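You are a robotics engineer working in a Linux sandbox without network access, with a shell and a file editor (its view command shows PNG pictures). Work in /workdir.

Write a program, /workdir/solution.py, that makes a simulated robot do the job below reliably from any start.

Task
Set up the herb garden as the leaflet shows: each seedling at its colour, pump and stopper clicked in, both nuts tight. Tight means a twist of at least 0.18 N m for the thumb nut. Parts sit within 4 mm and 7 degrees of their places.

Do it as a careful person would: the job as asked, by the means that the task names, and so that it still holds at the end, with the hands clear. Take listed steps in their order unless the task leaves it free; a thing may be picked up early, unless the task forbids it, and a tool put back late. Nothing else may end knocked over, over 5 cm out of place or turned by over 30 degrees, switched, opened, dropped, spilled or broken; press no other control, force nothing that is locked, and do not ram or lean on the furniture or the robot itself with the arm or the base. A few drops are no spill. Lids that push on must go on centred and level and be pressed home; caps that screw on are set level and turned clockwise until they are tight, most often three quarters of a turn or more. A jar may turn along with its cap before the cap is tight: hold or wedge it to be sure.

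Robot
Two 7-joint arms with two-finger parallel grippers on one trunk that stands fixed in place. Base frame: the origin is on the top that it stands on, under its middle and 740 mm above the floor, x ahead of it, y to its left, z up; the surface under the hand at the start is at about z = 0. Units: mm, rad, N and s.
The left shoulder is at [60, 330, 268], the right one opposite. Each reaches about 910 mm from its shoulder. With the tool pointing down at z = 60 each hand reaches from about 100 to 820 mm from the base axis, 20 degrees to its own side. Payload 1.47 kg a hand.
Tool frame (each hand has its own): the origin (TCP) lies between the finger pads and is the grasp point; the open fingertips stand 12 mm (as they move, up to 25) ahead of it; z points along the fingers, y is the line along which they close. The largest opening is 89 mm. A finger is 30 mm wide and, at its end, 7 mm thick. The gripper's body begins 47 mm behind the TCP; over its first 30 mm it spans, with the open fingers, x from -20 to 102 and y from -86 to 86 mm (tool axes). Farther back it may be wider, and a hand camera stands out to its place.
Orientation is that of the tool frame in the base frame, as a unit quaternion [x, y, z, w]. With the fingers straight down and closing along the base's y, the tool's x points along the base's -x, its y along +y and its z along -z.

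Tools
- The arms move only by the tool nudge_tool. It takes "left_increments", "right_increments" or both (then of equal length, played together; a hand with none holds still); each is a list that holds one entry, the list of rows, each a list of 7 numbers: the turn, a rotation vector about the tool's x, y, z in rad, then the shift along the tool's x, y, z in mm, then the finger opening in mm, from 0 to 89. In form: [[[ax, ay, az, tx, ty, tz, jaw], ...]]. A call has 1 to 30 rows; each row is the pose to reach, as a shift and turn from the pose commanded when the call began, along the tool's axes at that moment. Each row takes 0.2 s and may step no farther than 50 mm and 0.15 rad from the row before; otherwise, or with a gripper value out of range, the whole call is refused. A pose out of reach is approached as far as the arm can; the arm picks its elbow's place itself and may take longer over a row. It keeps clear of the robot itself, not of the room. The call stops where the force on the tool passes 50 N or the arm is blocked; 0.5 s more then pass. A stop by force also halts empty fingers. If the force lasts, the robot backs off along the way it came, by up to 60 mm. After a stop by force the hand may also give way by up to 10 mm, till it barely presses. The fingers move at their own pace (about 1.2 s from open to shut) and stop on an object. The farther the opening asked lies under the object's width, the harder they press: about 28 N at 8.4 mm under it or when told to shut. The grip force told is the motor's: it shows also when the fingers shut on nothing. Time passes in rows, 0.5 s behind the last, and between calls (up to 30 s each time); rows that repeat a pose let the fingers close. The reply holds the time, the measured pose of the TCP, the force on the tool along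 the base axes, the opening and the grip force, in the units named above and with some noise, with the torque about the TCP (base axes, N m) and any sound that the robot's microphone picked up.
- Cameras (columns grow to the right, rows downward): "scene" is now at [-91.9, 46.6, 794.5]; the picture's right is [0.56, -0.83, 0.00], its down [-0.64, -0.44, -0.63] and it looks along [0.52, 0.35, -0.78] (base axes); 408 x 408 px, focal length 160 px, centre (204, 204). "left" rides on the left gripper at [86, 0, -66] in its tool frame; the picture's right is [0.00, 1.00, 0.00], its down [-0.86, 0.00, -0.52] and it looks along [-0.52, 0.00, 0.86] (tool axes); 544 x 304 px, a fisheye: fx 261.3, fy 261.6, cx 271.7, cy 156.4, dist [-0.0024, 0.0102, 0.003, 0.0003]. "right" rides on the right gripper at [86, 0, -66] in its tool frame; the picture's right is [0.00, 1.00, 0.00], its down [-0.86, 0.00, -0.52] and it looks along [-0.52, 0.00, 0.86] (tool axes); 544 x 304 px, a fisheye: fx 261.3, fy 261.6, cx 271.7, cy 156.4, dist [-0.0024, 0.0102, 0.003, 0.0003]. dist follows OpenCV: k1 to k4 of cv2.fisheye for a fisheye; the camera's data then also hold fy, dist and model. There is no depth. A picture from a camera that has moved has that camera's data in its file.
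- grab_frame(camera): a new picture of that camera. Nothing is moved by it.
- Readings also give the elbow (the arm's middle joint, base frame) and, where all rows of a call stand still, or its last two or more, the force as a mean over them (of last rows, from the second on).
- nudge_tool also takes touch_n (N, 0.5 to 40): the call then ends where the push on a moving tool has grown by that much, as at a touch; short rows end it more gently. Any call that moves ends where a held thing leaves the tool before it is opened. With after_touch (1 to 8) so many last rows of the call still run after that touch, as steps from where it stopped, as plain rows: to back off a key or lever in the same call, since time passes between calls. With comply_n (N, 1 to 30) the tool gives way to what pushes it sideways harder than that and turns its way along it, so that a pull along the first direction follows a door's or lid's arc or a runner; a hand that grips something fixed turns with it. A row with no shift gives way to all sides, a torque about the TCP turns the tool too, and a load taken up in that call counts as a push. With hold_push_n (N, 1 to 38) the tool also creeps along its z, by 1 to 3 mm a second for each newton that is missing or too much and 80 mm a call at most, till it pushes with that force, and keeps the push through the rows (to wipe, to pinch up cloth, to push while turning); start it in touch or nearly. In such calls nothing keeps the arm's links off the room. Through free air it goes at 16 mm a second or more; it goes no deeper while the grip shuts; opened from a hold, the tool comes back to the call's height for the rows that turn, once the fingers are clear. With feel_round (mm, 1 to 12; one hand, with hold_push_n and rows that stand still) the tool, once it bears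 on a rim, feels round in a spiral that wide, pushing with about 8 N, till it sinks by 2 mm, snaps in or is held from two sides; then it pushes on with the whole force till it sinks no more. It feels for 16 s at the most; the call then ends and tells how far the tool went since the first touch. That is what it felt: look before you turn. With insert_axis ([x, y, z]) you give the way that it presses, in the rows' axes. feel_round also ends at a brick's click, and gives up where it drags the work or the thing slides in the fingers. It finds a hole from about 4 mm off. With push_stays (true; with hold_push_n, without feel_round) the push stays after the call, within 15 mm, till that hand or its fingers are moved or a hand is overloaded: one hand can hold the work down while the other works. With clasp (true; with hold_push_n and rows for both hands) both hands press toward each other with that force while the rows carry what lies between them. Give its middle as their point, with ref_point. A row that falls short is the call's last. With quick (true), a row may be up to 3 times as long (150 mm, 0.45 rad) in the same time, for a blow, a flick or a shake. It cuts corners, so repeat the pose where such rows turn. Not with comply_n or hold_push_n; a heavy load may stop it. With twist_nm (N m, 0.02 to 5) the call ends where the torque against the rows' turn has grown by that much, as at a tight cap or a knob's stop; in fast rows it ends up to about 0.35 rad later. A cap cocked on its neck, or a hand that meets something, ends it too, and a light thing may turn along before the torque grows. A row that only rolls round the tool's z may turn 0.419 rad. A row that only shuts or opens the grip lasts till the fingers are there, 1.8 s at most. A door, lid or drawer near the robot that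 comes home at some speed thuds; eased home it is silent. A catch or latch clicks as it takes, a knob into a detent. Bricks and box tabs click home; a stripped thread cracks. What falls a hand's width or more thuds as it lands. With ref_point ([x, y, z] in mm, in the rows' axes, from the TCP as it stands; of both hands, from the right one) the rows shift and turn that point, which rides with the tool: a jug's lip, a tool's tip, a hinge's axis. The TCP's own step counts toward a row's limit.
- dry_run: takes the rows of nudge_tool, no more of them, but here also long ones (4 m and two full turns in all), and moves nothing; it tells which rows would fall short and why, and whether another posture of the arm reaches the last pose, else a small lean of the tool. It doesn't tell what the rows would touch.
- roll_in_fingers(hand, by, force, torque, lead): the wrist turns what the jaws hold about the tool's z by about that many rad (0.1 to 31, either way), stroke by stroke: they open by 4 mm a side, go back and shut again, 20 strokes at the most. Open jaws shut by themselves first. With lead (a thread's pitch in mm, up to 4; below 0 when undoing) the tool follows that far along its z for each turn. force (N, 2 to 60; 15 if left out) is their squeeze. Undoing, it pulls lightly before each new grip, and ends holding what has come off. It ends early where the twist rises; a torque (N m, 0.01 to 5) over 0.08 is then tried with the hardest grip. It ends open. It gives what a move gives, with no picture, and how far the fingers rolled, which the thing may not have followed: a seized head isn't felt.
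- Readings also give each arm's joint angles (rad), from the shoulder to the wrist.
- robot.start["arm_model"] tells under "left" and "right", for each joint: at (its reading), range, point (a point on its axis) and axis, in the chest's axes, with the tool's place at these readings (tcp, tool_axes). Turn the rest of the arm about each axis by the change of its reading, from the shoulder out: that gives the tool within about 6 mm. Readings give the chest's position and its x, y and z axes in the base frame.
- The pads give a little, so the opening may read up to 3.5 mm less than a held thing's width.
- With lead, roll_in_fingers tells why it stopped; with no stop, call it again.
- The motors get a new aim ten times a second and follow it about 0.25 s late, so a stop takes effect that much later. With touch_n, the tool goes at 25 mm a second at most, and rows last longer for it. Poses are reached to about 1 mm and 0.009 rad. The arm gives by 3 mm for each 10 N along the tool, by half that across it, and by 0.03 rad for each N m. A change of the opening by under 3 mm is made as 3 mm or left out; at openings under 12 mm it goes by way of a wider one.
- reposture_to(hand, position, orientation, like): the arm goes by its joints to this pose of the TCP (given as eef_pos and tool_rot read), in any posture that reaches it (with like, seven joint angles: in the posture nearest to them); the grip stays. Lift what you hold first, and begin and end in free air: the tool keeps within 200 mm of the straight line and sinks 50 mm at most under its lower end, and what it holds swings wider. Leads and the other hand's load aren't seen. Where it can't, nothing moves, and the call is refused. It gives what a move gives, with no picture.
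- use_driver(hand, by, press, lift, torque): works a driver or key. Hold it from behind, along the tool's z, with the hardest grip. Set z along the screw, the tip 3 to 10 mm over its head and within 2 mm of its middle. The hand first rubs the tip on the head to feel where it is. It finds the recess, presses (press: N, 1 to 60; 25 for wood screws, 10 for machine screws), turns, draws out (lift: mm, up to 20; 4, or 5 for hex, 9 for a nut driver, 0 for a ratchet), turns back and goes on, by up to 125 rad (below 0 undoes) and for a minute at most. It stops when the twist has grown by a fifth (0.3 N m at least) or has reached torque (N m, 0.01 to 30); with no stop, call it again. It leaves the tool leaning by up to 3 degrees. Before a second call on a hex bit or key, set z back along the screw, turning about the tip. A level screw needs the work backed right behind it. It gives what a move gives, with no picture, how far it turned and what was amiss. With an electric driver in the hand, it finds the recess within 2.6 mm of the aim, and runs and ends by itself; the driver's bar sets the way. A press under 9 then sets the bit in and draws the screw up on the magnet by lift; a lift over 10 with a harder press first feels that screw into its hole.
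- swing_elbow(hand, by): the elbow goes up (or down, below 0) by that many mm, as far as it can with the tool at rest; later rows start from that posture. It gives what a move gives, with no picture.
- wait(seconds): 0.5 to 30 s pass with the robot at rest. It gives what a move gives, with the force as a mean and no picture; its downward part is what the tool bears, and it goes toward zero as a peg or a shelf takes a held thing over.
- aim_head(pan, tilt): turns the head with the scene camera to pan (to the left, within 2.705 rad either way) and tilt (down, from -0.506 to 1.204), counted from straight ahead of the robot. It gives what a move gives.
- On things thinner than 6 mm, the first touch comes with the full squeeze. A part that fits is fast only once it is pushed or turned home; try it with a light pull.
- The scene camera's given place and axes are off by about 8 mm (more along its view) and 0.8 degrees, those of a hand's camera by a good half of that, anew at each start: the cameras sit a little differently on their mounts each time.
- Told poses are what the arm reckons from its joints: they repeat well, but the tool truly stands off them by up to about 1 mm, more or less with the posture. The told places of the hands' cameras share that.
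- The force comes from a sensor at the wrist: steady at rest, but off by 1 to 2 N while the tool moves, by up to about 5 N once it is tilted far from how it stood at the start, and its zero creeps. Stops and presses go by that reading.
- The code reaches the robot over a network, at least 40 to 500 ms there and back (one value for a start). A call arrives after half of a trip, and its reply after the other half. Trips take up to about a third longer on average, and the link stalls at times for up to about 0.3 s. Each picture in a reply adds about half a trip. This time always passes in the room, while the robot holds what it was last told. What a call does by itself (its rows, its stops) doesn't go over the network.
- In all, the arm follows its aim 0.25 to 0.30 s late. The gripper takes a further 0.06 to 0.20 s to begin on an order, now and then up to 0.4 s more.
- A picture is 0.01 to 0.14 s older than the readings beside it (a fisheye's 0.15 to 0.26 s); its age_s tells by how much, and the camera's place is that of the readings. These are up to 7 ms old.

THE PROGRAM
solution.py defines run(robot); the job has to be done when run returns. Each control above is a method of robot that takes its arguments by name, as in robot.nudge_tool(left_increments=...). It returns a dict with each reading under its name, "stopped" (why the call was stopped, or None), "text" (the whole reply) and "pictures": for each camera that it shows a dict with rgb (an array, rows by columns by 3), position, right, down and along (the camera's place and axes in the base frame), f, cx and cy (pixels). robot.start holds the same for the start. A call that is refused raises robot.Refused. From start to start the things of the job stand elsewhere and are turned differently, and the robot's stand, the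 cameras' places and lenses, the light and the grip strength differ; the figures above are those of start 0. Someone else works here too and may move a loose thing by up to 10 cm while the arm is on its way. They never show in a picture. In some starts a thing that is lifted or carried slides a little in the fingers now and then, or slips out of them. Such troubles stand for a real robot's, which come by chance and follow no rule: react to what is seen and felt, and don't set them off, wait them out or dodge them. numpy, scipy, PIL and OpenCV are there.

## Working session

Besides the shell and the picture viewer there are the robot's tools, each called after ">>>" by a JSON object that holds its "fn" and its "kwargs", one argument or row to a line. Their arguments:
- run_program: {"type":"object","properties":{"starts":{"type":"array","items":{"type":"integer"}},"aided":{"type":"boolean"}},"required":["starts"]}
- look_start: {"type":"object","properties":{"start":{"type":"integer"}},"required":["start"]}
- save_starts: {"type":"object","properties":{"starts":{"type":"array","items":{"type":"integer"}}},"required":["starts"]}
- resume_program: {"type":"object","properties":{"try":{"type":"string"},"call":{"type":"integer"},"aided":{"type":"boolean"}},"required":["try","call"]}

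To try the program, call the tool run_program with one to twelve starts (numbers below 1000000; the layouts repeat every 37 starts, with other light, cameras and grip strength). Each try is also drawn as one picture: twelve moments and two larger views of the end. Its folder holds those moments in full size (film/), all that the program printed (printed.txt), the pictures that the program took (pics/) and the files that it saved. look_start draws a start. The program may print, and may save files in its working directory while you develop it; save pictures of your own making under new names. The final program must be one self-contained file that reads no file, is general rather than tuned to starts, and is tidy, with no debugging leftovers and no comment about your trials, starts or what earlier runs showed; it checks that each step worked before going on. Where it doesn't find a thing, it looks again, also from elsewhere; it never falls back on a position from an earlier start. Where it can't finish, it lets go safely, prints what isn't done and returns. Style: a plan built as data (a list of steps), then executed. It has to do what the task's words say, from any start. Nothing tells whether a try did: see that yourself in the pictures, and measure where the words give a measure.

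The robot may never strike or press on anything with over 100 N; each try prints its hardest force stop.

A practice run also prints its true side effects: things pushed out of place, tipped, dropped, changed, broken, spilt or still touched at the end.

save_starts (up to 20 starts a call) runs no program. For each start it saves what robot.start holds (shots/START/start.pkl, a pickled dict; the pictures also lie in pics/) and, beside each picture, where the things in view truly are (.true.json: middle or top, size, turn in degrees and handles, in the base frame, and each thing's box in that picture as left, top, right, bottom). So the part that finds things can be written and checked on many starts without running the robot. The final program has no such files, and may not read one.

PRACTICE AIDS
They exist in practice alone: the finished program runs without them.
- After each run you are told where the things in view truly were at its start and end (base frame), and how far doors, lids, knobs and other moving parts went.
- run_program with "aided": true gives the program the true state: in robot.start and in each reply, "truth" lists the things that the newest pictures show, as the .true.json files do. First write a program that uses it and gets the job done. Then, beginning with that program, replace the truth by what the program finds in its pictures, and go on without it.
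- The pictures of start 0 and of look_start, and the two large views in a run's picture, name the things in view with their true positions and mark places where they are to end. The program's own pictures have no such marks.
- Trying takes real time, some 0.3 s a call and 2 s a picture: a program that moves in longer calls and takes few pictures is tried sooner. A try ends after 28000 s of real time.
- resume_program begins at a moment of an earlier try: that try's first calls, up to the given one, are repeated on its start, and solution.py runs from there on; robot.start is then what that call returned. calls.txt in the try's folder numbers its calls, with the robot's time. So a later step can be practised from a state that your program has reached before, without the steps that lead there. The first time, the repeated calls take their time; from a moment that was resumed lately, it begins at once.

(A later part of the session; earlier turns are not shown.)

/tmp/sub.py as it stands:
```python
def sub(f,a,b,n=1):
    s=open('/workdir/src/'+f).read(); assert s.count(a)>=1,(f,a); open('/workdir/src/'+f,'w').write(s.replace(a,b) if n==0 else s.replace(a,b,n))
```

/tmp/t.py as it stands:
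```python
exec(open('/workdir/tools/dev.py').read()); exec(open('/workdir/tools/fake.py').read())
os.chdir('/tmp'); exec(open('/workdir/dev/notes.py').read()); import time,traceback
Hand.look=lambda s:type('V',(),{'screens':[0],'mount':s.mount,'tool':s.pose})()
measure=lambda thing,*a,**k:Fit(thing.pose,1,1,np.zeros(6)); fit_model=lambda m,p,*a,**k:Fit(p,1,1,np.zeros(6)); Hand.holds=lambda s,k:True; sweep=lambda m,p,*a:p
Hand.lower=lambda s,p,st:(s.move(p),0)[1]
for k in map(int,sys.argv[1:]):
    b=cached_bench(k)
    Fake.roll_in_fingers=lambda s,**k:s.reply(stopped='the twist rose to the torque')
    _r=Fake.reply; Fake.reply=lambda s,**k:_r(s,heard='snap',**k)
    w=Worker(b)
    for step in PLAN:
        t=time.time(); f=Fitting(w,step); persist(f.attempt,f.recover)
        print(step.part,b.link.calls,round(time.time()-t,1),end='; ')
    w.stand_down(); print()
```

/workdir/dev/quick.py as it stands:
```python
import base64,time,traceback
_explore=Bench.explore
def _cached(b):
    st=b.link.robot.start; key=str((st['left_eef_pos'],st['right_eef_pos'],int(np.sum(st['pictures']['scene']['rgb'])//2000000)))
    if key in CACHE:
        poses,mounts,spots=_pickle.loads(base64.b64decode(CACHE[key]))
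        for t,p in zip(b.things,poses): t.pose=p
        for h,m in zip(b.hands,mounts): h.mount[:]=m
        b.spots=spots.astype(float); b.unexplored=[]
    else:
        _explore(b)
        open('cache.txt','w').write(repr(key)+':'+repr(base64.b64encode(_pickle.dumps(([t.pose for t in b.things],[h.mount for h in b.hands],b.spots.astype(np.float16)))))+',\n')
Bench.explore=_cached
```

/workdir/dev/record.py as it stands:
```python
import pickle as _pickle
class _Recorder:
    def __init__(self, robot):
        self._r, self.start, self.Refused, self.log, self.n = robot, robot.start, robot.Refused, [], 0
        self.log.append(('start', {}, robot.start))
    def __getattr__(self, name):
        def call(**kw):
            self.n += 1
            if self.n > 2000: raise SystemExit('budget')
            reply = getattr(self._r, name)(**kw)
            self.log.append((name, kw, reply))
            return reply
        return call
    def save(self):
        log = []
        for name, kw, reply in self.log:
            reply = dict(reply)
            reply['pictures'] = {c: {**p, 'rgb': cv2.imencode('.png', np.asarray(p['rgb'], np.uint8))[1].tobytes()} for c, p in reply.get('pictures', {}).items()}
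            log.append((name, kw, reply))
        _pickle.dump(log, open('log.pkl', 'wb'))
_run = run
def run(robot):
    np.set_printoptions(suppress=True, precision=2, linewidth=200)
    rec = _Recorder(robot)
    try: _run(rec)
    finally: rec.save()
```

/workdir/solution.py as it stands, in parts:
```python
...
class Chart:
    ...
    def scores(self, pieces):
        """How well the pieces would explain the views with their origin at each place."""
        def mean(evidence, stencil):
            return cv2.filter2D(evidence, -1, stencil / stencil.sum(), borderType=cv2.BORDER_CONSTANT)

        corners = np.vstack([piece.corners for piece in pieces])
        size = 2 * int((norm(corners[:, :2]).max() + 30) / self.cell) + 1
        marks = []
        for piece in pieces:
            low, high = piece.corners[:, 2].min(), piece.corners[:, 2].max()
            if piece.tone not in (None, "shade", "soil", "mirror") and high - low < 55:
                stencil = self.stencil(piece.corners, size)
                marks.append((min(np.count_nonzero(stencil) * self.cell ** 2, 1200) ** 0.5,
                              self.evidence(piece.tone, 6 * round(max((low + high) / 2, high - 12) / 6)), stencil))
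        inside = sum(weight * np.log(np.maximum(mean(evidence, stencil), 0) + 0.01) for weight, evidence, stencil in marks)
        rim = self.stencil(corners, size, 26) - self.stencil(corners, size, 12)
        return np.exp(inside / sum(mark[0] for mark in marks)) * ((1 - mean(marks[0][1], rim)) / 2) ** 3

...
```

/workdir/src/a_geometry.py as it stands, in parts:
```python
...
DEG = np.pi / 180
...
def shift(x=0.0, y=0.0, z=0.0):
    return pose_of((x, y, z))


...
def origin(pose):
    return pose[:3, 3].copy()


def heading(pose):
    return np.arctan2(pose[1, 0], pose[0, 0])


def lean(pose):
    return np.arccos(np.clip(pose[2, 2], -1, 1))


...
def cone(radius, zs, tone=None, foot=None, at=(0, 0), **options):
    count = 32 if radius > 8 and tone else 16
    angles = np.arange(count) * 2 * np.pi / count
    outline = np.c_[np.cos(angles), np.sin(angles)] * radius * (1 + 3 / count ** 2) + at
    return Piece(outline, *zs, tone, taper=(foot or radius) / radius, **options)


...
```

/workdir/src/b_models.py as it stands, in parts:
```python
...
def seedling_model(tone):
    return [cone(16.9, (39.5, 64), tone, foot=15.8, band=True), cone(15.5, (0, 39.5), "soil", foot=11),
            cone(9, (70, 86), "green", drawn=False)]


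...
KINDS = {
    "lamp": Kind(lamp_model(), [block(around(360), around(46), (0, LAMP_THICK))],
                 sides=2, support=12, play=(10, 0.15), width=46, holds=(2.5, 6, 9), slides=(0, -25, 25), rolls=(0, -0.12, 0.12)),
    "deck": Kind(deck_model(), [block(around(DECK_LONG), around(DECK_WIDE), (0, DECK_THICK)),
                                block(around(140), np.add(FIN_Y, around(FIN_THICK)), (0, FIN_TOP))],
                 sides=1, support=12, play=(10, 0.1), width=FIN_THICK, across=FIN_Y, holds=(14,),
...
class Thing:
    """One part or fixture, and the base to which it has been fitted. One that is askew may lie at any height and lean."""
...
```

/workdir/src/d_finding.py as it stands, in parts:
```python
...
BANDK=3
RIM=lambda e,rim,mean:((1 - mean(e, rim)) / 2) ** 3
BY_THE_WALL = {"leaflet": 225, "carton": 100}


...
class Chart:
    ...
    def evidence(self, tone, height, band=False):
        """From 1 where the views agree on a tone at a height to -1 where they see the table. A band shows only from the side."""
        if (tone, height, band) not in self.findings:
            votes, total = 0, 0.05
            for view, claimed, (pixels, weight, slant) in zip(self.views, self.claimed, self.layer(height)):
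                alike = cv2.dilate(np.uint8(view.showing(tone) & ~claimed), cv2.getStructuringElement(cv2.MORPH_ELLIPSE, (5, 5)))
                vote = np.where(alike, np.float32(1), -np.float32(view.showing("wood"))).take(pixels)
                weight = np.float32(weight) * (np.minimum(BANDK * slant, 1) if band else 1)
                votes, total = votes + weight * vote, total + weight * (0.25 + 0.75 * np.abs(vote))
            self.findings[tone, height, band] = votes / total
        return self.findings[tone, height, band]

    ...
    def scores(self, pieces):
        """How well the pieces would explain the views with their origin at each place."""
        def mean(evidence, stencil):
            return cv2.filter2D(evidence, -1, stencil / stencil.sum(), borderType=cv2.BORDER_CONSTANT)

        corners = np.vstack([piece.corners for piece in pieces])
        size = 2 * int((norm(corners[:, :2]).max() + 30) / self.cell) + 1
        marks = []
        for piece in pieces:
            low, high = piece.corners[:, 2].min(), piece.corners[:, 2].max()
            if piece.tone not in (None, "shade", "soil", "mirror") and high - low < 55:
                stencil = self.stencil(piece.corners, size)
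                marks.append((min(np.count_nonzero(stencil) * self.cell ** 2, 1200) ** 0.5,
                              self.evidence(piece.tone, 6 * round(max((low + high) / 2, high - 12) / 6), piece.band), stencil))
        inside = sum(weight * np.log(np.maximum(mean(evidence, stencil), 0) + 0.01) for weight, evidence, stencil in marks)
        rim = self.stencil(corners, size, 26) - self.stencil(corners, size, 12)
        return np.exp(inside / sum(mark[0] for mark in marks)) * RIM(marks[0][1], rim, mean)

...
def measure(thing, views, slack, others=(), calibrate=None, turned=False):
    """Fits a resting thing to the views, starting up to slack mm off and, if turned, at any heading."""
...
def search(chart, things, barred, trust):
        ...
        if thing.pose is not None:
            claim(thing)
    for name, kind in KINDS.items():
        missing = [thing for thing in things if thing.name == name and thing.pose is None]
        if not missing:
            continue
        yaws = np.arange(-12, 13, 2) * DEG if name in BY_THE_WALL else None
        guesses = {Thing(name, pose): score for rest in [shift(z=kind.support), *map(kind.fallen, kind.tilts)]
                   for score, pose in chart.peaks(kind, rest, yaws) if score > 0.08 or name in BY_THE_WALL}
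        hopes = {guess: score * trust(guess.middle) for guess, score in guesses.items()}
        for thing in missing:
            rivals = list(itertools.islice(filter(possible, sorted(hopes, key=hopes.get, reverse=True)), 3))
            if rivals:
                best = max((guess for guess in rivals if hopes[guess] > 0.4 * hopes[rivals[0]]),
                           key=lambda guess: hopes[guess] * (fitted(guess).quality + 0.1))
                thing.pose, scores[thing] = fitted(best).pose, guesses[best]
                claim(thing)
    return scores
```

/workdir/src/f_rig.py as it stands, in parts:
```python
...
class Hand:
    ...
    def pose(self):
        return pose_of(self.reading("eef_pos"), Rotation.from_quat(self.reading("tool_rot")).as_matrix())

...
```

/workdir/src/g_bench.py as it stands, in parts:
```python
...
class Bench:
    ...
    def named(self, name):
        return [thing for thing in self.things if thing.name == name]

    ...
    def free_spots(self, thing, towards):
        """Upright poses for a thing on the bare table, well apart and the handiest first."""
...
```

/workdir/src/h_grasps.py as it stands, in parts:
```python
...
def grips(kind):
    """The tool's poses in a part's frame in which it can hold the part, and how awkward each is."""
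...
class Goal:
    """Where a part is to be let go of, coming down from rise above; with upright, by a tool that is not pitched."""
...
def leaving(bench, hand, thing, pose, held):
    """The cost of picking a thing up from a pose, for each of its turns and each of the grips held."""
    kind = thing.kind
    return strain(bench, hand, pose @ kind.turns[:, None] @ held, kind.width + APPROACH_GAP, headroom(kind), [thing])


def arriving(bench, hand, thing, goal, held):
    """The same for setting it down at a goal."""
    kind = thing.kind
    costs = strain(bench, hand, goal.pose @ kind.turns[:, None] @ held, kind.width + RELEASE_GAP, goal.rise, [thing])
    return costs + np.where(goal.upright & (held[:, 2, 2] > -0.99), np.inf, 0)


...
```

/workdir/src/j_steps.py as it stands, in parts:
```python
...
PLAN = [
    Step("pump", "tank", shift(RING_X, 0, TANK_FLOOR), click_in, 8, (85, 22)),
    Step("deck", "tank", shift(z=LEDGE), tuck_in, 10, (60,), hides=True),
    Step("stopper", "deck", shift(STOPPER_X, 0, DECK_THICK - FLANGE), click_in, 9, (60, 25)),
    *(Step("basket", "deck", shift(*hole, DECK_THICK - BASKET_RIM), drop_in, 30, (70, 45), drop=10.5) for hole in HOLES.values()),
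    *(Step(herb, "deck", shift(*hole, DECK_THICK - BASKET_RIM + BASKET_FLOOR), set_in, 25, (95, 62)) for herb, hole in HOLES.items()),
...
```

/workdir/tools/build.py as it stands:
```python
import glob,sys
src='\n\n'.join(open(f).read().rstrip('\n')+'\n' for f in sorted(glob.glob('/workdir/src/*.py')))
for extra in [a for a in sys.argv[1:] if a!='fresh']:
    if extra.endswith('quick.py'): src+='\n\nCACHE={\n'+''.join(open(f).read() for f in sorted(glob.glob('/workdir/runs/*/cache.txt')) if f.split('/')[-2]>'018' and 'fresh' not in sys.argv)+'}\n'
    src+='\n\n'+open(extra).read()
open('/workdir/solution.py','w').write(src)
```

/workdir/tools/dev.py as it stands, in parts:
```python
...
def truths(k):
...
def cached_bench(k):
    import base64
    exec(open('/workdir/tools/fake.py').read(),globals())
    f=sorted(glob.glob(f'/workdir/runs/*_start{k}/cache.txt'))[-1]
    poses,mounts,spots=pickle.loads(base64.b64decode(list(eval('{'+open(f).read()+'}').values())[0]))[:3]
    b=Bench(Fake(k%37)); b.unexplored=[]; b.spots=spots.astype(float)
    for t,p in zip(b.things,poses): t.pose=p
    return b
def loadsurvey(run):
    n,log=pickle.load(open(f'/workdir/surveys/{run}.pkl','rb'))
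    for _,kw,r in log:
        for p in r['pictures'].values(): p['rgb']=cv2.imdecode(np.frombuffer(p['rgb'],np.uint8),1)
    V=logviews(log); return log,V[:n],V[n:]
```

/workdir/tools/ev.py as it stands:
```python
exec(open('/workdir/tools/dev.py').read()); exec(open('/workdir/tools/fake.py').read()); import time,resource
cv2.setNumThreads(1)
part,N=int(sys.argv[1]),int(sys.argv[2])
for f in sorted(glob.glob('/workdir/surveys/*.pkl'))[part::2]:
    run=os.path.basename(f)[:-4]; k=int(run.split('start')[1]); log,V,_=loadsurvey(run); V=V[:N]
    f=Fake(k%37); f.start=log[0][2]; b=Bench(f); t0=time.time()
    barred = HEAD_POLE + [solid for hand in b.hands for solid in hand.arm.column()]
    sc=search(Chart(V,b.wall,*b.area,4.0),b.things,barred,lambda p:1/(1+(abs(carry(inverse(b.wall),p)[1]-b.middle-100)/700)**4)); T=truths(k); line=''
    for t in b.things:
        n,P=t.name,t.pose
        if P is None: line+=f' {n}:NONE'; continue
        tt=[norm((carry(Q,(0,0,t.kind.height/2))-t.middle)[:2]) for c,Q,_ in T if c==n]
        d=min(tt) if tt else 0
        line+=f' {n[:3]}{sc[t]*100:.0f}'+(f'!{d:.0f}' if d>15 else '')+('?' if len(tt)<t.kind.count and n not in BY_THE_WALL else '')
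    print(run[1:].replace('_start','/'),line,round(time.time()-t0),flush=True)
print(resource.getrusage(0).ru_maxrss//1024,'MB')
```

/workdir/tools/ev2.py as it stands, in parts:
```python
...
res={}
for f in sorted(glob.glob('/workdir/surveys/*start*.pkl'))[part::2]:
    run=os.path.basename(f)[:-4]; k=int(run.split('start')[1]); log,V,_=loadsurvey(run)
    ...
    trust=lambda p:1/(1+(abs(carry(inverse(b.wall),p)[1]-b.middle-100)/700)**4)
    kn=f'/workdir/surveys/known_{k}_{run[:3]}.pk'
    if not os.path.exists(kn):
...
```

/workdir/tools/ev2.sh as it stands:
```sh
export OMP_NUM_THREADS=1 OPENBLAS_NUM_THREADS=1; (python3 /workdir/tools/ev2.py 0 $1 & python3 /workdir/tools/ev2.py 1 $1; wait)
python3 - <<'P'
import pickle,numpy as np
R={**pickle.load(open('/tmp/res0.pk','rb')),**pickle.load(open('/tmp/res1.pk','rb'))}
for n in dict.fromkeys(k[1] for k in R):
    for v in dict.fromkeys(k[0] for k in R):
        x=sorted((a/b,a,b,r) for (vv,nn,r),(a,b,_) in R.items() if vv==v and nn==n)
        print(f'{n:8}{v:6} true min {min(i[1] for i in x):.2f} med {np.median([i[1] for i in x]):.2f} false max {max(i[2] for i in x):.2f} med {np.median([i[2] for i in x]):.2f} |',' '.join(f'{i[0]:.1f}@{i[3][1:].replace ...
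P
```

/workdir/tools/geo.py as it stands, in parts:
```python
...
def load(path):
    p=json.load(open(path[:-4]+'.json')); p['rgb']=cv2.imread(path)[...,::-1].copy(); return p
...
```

View /workdir/pics/m.png

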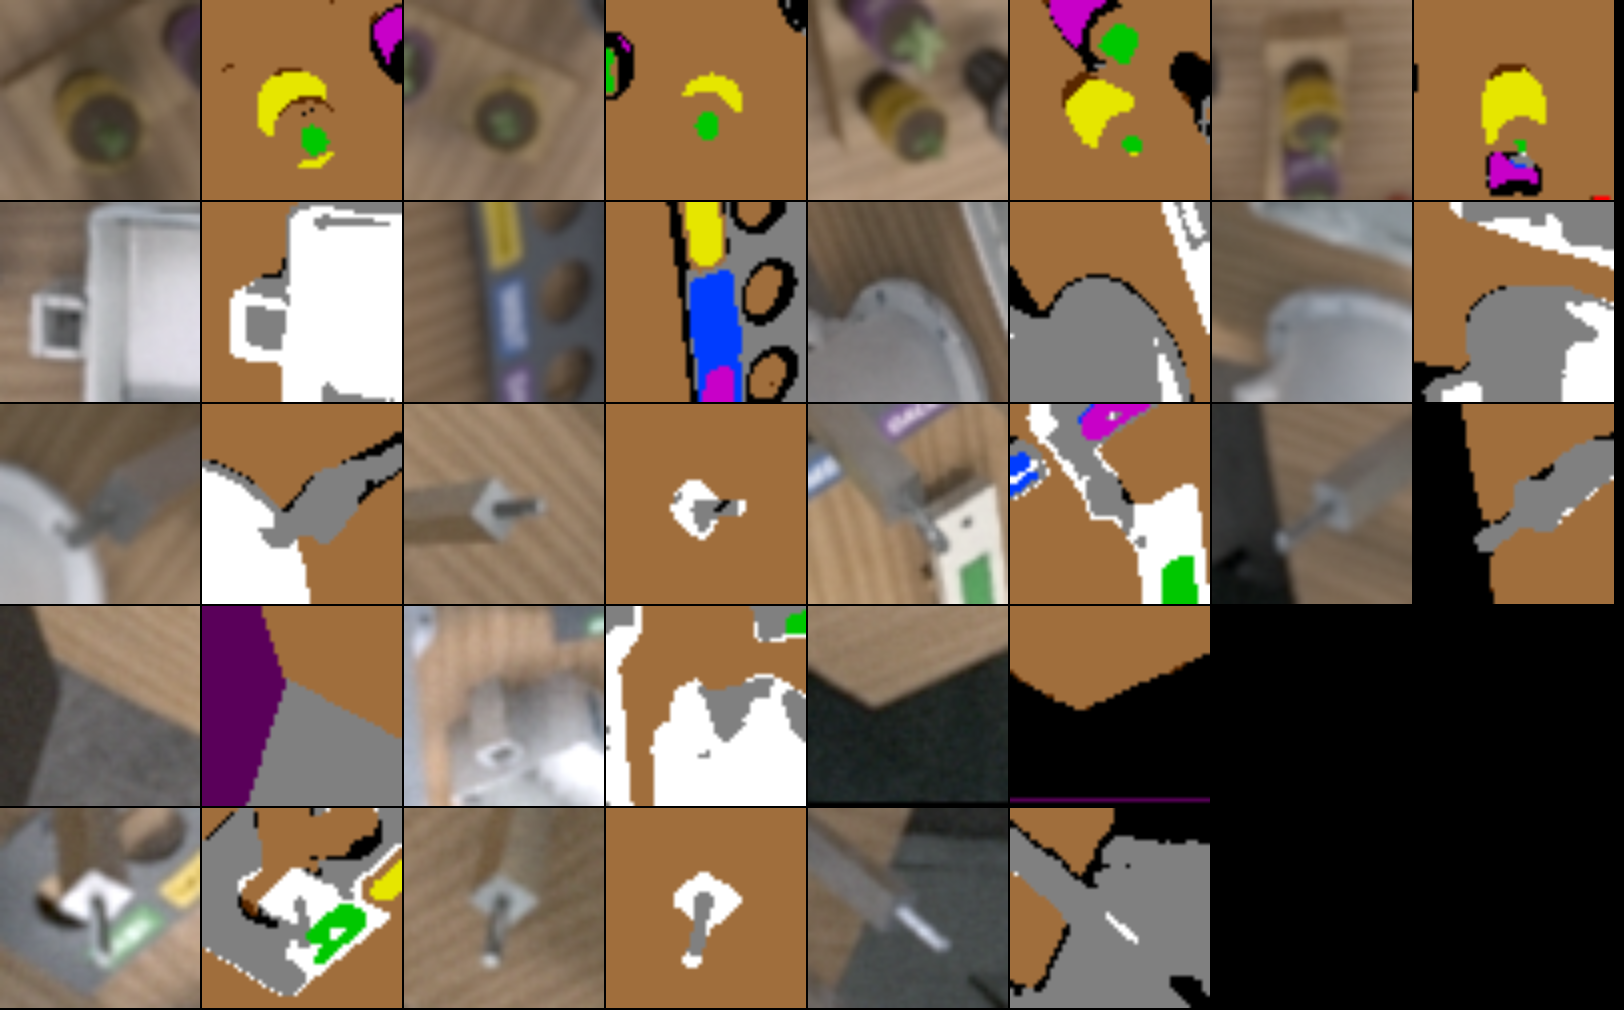

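```bash
cd /workdir; cat > /tmp/e.py <<'E'
exec(open('/tmp/sub.py').read())
sub('d_finding.py','BANDK=3\nRIM=lambda e,rim,mean:((1 - mean(e, rim)) / 2) ** 3\n','')
sub('d_finding.py','BANDK * slant','3 * slant')
sub('d_finding.py','RIM(marks[0][1], rim, mean)','((1 - mean(marks[0][1], rim)) / 2) ** 3')
sub('d_finding.py','if score > 0.08 or name','if score > 0.06 or name')
sub('d_finding.py','reverse=True)), 3))','reverse=True)), 4))')
sub('b_models.py','cone(9, (70, 86), "green", drawn=False)','cone(5, (68, 80), "green", drawn=False)')
E
python3 /tmp/e.py; bash tools/ev2.sh 20 | grep -E "sage|mint|thyme|basil"; export OMP_NUM_THREADS=1 OPENBLAS_NUM_THREADS=1; (python3 tools/ev.py 0 9 > /tmp/e0 & python3 tools/ev.py 1 9 > /tmp/e1; wait); cat /tmp/e0 /tmp/e1
```

```text
sage    band   true min 0.29 med 0.44 false max 0.01 med 0.01 | 28.7@18/6 30.3@14/71 32.0@16/3
mint    band   true min 0.28 med 0.42 false max 0.05 med 0.01 | 10.6@14/71 14.8@14/64 21.7@14/37
thyme   band   true min 0.26 med 0.43 false max 0.09 med 0.01 | 4.9@15/23 8.0@18/10 8.0@21/5
basil   band   true min 0.34 med 0.49 false max 0.06 med 0.01 | 9.4@15/23 15.6@16/2 34.0@16/6
14/37  lam67 dec56 tan28 car18 lea28 sto91? sag51 min56 thy53 bas69 bas77 bas72 bas45 bas24 pum82 nut85 nut81 pos66 pos58 13
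14/57  lam71 dec58 tan38 car18 lea17 sto90? sag59 min59 thy49 bas65 bas65 bas83 bas82 bas45 pum65 nut90 nut70 pos65 pos65 13
14/71  lam56 dec58 tan29 car20 lea11 sto78? sag36 min60 thy50 bas55 bas79 bas70 bas67 bas68 pum80 nut81 nut90 pos84 pos73 12
15/6  lam68 dec42 tan34 car10 lea16 sto80? sag46 min53 thy43 bas64 bas78 bas69 bas72 bas74 pum76 nut84 nut83 pos44 pos45 13
16/23  lam74 dec69 tan12 car26 lea16 sto89? sag60 min67 thy59 bas71 bas87 bas84 bas72 bas70 pum84 nut84 nut83 pos72 pos28 13
16/6  lam76 dec44 tan40 car12 lea15 sto81? sag44 min43 thy44 bas51 bas71 bas58 bas61 bas61 pum68 nut83 nut84 pos30 pos26 13
18/15  lam30 dec63 tan36 car21 lea16 sto65? sag67 min52 thy51 bas63 bas74 bas76 bas72 bas77 pum77 nut78 nut84 pos78 pos63 13
18/6  lam72 dec45 tan36 car11 lea15 sto78? sag43 min42 thy37 bas59 bas68 bas64 bas63 bas69 pum69 nut79 nut79 pos38 pos37 13
21/3  lam71 dec49 tan43 car15 lea25 sto95? sag37 min51 thy55 bas65 bas66 bas75 bas60 bas57 pum74 nut91 nut89 pos31 pos26 12
372 MB
14/51  lam67 dec48 tan34 car31 lea10 sto86 sag52 min48 thy36 bas56 bas70 bas68 bas60 bas53 pum78 nut85 nut82 pos74? pos65!67? 13
14/64  lam38 dec53 tan26 car18 lea16 sto74? sag54 min62 thy41 bas51 bas76 bas78 bas71 bas63 pum81 nut77 nut67 pos69 pos66 13
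15/23  lam74 dec69 tan12 car23 lea19 sto90? sag58 min62 thy60 bas69 bas90 bas73 bas81 bas70 pum82 nut87 nut84 pos70 pos29 12
16/2  lam68 dec59 tan44 car15 lea24 sto84? sag58 min60 thy47 bas55 bas79 bas82 bas67 bas80 pum90 nut93 nut92 pos85 pos75 13
16/3  lam65 dec50 tan30 car13 lea22 sto94? sag37 min44 thy53 bas63 bas74 bas56 bas81 bas42 pum70 nut85 nut82 pos37 pos31 13
18/10  lam76 dec58 tan39 car24 lea19 sto87? sag42 min55 thy52 bas61 bas79 bas66 bas57 bas41 pum93 nut86 nut85 pos80 pos83 14
18/18  lam63 dec54 tan27 car24 lea14 sto80? sag57 min59 thy44 bas55 bas75 bas73 bas66 bas72 pum53 nut87 nut82 pos64 pos46 13
21/1  lam50 dec66 tan36 car18 lea11 sto84? sag50 min42 thy33 bas57 bas71 bas69 bas73 bas64 pum45 nut80 nut72 pos73 pos58 12
21/5  lam50 dec56 tan60 car14 lea23 sto80? sag51 min47 thy47 bas64 bas65 bas59 bas54 bas43 pum58 nut87 nut86 pos57 pos59 12
387 MB
```

```bash
cd /workdir; cat > /tmp/a.py <<'E'
exec(open('/workdir/tools/dev.py').read())
b=cached_bench(7)
for t in b.things: print(t.name,origin(t.pose).round(),round(heading(t.pose)/DEG),round(lean(t.pose)/DEG),end='; ')
print(); print([(n,origin(P).round()) for n,P,t in truths(7) if n in('pump','tank')], b.wall[:2,3],heading(b.wall)/DEG)
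p=b.named('pump')[0]; g=Goal(b.named('tank')[0].pose@PLAN[0].seat,85); held,c=grips(p.kind)
for h in b.hands: print(h.side,h.arm.base,np.min(c+arriving(b,h,p,g,held).min(0)),np.min(c+leaving(b,h,p,p.pose,held).min(0)))
print(len(list(b.free_spots(p,origin(g.pose)))),p.pose)
E
python3 /tmp/a.py
```

```text
lamp [440. 267.  12.] 83 0; deck [149. 541.  12.] -173 4; tank [291. 268.   0.] -91 0; carton [ 649. -378.    0.] 2 0; leaflet [512. 294.   0.] 1 0; stopper [388.  44.   0.] -31 0; sage [ 298. -154.    5.] 2 0; mint [ 404. -153.    5.] 2 0; thyme [ 380. -261.    1.] 2 0; basil [257. 144.   2.] 2 0; basket [311. -77.   0.] 2 0; basket [516. -13.   0.] 2 0; basket [593. -98.   0.] 2 0; basket [ 79. 137.   0.] 2 0; pump [206.  24.  17.] 140 90; nut [424. -28.   0.] 2 0; nut [374. -19.   0.] 2 0; post [290. 673.   6.] 100 0; post [352. 686.   6.] 12 0; 
[('tank', array([291., 267.,   0.])), ('pump', array([205.,  25.,  17.]))] [762.83  19.98] 1.5
left [ 60.07 330.09   0.  ] inf 8.40420395176725
right [  59.93 -329.91    0.  ] inf 4.962507514682828
30 [[ -0.    -0.64   0.77 205.59]
 [  0.    -0.77  -0.64  23.95]
 [  1.     0.     0.    16.79]
 [  0.     0.     0.     1.  ]]
```

View /workdir/shots/7/pics/000_scene.png

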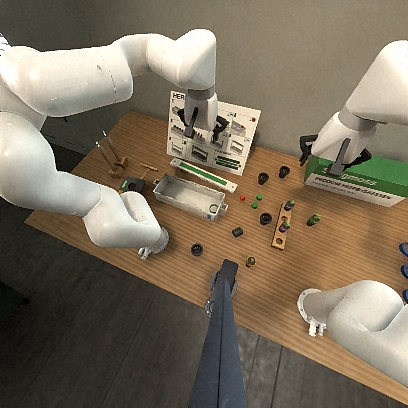

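```bash
cd /workdir; cat > /tmp/a.py <<'E'
exec(open('/workdir/tools/dev.py').read()); exec(open('/workdir/tools/fake.py').read())
cv2.setNumThreads(1)
part=int(sys.argv[1]); rng=np.random.default_rng(0)
R={**pickle.load(open('/tmp/res0.pk','rb')),**pickle.load(open('/tmp/res1.pk','rb'))}
for f in sorted(glob.glob('/workdir/surveys/*start*.pkl'))[part::2]:
    run=os.path.basename(f)[:-4]; k=int(run.split('start')[1]); log,V,_=loadsurvey(run); V=V[:9]
    P=pickle.load(open(f'/workdir/surveys/known_{k}_{run[:3]}.pk','rb')); line=''
    for n,Q in P:
        if n in BY_THE_WALL: continue
        line+=f' {n[:3]}{measure(Thing(n,Q),V,6).quality*100:.0f}'
    line+=' | F'
    for (v,n,r),(a,b,p) in R.items():
        if r==run and len(p): line+=f' {n[:3]}{measure(Thing(n,shift(*p,KINDS[n].support)),V,6).quality*100:.0f}'
    print(run[1:].replace('_start','/'),line)
E
export OMP_NUM_THREADS=1 OPENBLAS_NUM_THREADS=1; (python3 /tmp/a.py 0 > /tmp/e0 & python3 /tmp/a.py 1 > /tmp/e1; wait); cat /tmp/e0 /tmp/e1
```

```text
14/37  lam79 dec64 tan65 sto66 sag53 min59 thy61 bas40 bas73 bas56 bas53 bas76 pum58 nut65 nut64 pos48 pos54 | F min34 bas31 pum26 pos16
14/57  lam84 dec61 tan68 sto64 sag53 min67 thy56 bas46 bas71 bas86 bas59 bas70 pum60 nut59 nut67 pos55 pos56 | F thy13 bas38 pum14 pos20
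14/71  lam72 dec55 tan73 sto48 sag59 min58 thy70 bas53 bas73 bas73 bas75 bas64 pum69 nut66 nut77 pos53 pos51 | F sto19 min13 bas28 pum16 pos18
15/6  lam53 dec36 tan38 sto53 sag34 min47 thy33 bas35 bas55 bas50 bas55 bas56 pum52 nut47 nut44 pos40 pos31 | F bas35 pum9 pos7
16/23  lam73 dec55 tan61 sto62 sag53 min65 thy66 bas41 bas73 bas71 bas75 bas75 pum69 nut68 nut65 pos57 pos50 | F bas36 pos22
16/6  lam41 dec37 tan42 sto48 sag24 min41 thy29 bas27 bas56 bas59 bas45 bas63 pum50 nut46 nut41 pos30 pos26 | F bas32 pum9 pos20
18/15  lam65 dec51 tan51 sto50 sag46 min45 thy42 bas32 bas60 bas53 bas56 bas56 pum45 nut43 nut48 pos43 pos46 | F bas28 pum19 pos17
18/6  lam40 dec41 tan39 sto39 sag27 min35 thy22 bas29 bas49 bas50 bas41 bas49 pum43 nut35 nut34 pos35 pos31 | F bas29 pos11
21/3  lam68 dec52 tan56 sto60 sag52 min57 thy47 bas42 bas52 bas61 bas50 bas54 pum60 nut56 nut54 pos36 pos32 | F bas29 pos11
14/51  lam76 dec51 tan56 sto53 sag47 min55 thy42 bas45 bas58 bas62 bas58 bas62 pum58 nut48 nut49 pos56 pos50 | F min16 bas31 pum17 pos21
14/64  lam64 dec45 tan52 sto47 sag42 min56 thy47 bas50 bas62 bas72 bas56 bas49 pum63 nut55 nut61 pos48 pos52 | F min13 bas29 pum9 pos8
15/23  lam69 dec54 tan62 sto63 sag51 min60 thy65 bas40 bas76 bas72 bas77 bas76 pum70 nut68 nut64 pos57 pos50 | F thy39 bas6 bas32 pos24
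16/2  lam70 dec53 tan56 sto51 sag35 min48 thy45 bas31 bas71 bas72 bas60 bas70 pum66 nut56 nut55 pos51 pos52 | F bas6 bas31 pum13 nut11 pos19
16/3  lam66 dec60 tan67 sto63 sag52 min53 thy45 bas39 bas55 bas55 bas65 bas52 pum65 nut47 nut50 pos44 pos43 | F bas29 pum8 pos22
18/10  lam70 dec53 tan60 sto64 sag56 min59 thy60 bas44 bas59 bas67 bas61 bas62 pum72 nut57 nut53 pos48 pos50 | F thy41 bas30 pum22 pos13
18/18  lam53 dec44 tan43 sto50 sag39 min51 thy34 bas40 bas55 bas55 bas62 bas59 pum46 nut47 nut50 pos37 pos39 | F bas33 pos18
21/1  lam69 dec44 tan39 sto36 sag36 min46 thy30 bas37 bas47 bas48 bas37 bas43 pum37 nut43 nut37 pos45 pos43 | F bas31 pos11
21/5  lam64 dec45 tan33 sto36 sag29 min34 thy33 bas30 bas51 bas51 bas49 bas45 pum52 nut43 nut44 pos37 pos40 | F thy14 bas37 pos12
```

```bash
cd /workdir; grep -l -i "slip" runs/*/notes.txt runs/*/printed.txt runs/*/calls.txt 2>/dev/null; cat > /tmp/a.py <<'E'
import pickle,glob,re,collections
for f in sorted(glob.glob('/workdir/runs/0[12][6-9,0,1]*/log.pkl')):
    if f.split('/')[-2]<'016': continue
    log=pickle.load(open(f,'rb')); out=[]
    for i,(n,kw,r) in enumerate(log):
        s=r.get('stopped') or ''; h=r.get('heard') or ''
        if ('left the' in s or 'slip' in s or 'held' in s and 'two sides' not in s) or 'thud' in h: 
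            side='left' if 'left_increments' in kw or kw.get('hand')=='left' else 'right'
            out.append(f"  {i} {n} {s[:90]} | {h} | {r[side+'_eef_pos']} w{log[i-1][2][side+'_gripper_width']}->{r[side+'_gripper_width']}")
    print(f.split('/')[-2],len(log)); print('\n'.join(out)) if out else 0
E
python3 /tmp/a.py
```

```text
016_start2 627
  588 roll_in_fingers the grip shut on nothing | thud | [316.9, 427.9, 249.9] w27.3->0.0
  621 roll_in_fingers the grip shut on nothing | thud | [275.8, 95.5, 250.6] w27.7->0.0Traceback (most recent call last):
  File "/tmp/a.py", line 9, in <module>
    out.append(f"  {i} {n} {s[:90]} | {h} | {r[side+'_eef_pos']} w{log[i-1][2][side+'_gripper_width']}->{r[side+'_gripper_width']}")
                                                                   ~~~~~~~~~~~^^^^^^^^^^^^^^^^^^^^^^^
KeyError: 'left_gripper_width'
```

```bash
cd /workdir; sed -i "s/log\[i-1\]\[2\]\[side+'_gripper_width'\]/log[i-1][2].get(side+'_gripper_width')/; s/{r\[side+'_eef_pos'\]}/{r.get(side+'_eef_pos')}/; s/{r\[side+'_gripper_width'\]}/{r.get(side+'_gripper_width')}/" /tmp/a.py; python3 /tmp/a.py | cut -c1-200; cp /tmp/a.py tools/slips.py
```

```text
016_start2 627
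  588 roll_in_fingers the grip shut on nothing | thud | [316.9, 427.9, 249.9] w27.3->0.0
  621 roll_in_fingers the grip shut on nothing | thud | [275.8, 95.5, 250.6] w27.7->0.0
016_start23 579
  486 nudge_tool  | thud | [293.8, 202.8, 239.9] wNone->25.3
  541 roll_in_fingers the grip shut on nothing | thud | [296.7, 194.5, 205.0] w27.5->0.0
  573 roll_in_fingers the grip shut on nothing | thud | [-30.3, 204.0, 183.4] w27.3->0.0
016_start3 641
  602 roll_in_fingers the grip shut on nothing | thud | [156.8, 225.7, 249.3] w27.5->0.0
  635 roll_in_fingers the grip shut on nothing | thud | [323.2, -55.9, 238.0] w27.5->0.0
016_start6 544
  509 roll_in_fingers the grip shut on nothing | thud, thud, thud | [373.2, -363.6, 251.5] w28.1->0.0
  538 roll_in_fingers the grip shut on nothing | thud | [161.7, -108.7, 251.6] w27.7->0.0
017_start2 213
017_start23 244
017_start6 175
  41 nudge_tool stopped in row 10 (left hand): the held thing left the tool; the commanded pose is now the |  | [189.3, 193.3, 283.5] w16.0->6.5
018_start10 638
018_start15 591
018_start18 138
018_start6 334
  225 reposture_to stopped (right hand): the held thing left the tool; the commanded pose is now the measured | thud | [297.9, -635.0, 365.4] w8.0->0.0
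  248 reposture_to stopped (right hand): the held thing left the tool; the commanded pose is now the measured | thud, thud | [289.6, -643.9, 364.3] w8.0->0.0
  249 reposture_to  | thud | [390.4, -559.0, 293.3] w0.0->0.0
019_start18 528
020_start18 207
021_start1 125
021_start3 676
021_start5 696
```

```bash
cd /workdir; python3 tools/build.py dev/notes.py dev/quick.py dev/record.py fresh && timeout 500 python3 /tmp/t.py 3 | cut -c1-400
```

```text
Traceback (most recent call last):
  File "/tmp/t.py", line 7, in <module>
    b=cached_bench(k)
  File "<string>", line 88, in cached_bench
  File "<string>", line 22, in _binit
  File "/workdir/src/g_bench.py", line 17, in __init__
    self.wall = find_wall([scene] + [hand.view(pictures[hand.side]) for hand in self.hands])
                                     ~~~~~~~~~^^^^^^^^^^^^^^^^^^^^^
  File "/workdir/src/f_rig.py", line 71, in view
    fit = find_mount(picture, self.pose, self.gains)
  File "/workdir/src/d_finding.py", line 26, in find_mount
    rough = sweep(OPEN_FINGERS, tool, [view], np.array([10, 10, 20, 0, 0, 0]), about=view.told)
TypeError: <lambda>() got an unexpected keyword argument 'about'
```

```bash
cd /workdir; sed -i 's/sweep=lambda m,p,\*a:p/sweep=lambda m,p,*a,**k:p/' /tmp/t.py; cp /tmp/t.py tools/t.py; cp /tmp/sub.py tools/sub.py; timeout 500 python3 /tmp/t.py 3 | cut -c1-400
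```

```text
pump 39 16.2; deck 65 1.5; stopper 84 0.6; basket 108 3.1; basket 129 2.8; basket 149 2.3; basket 169 1.7; basil 187 2.4; thyme 206 2.1; mint 225 2.2; sage 252 2.3; post 271 0.9; post 291 0.7; lamp 321 4.0; nut 358 1.9; nut 388 2.3; 
```

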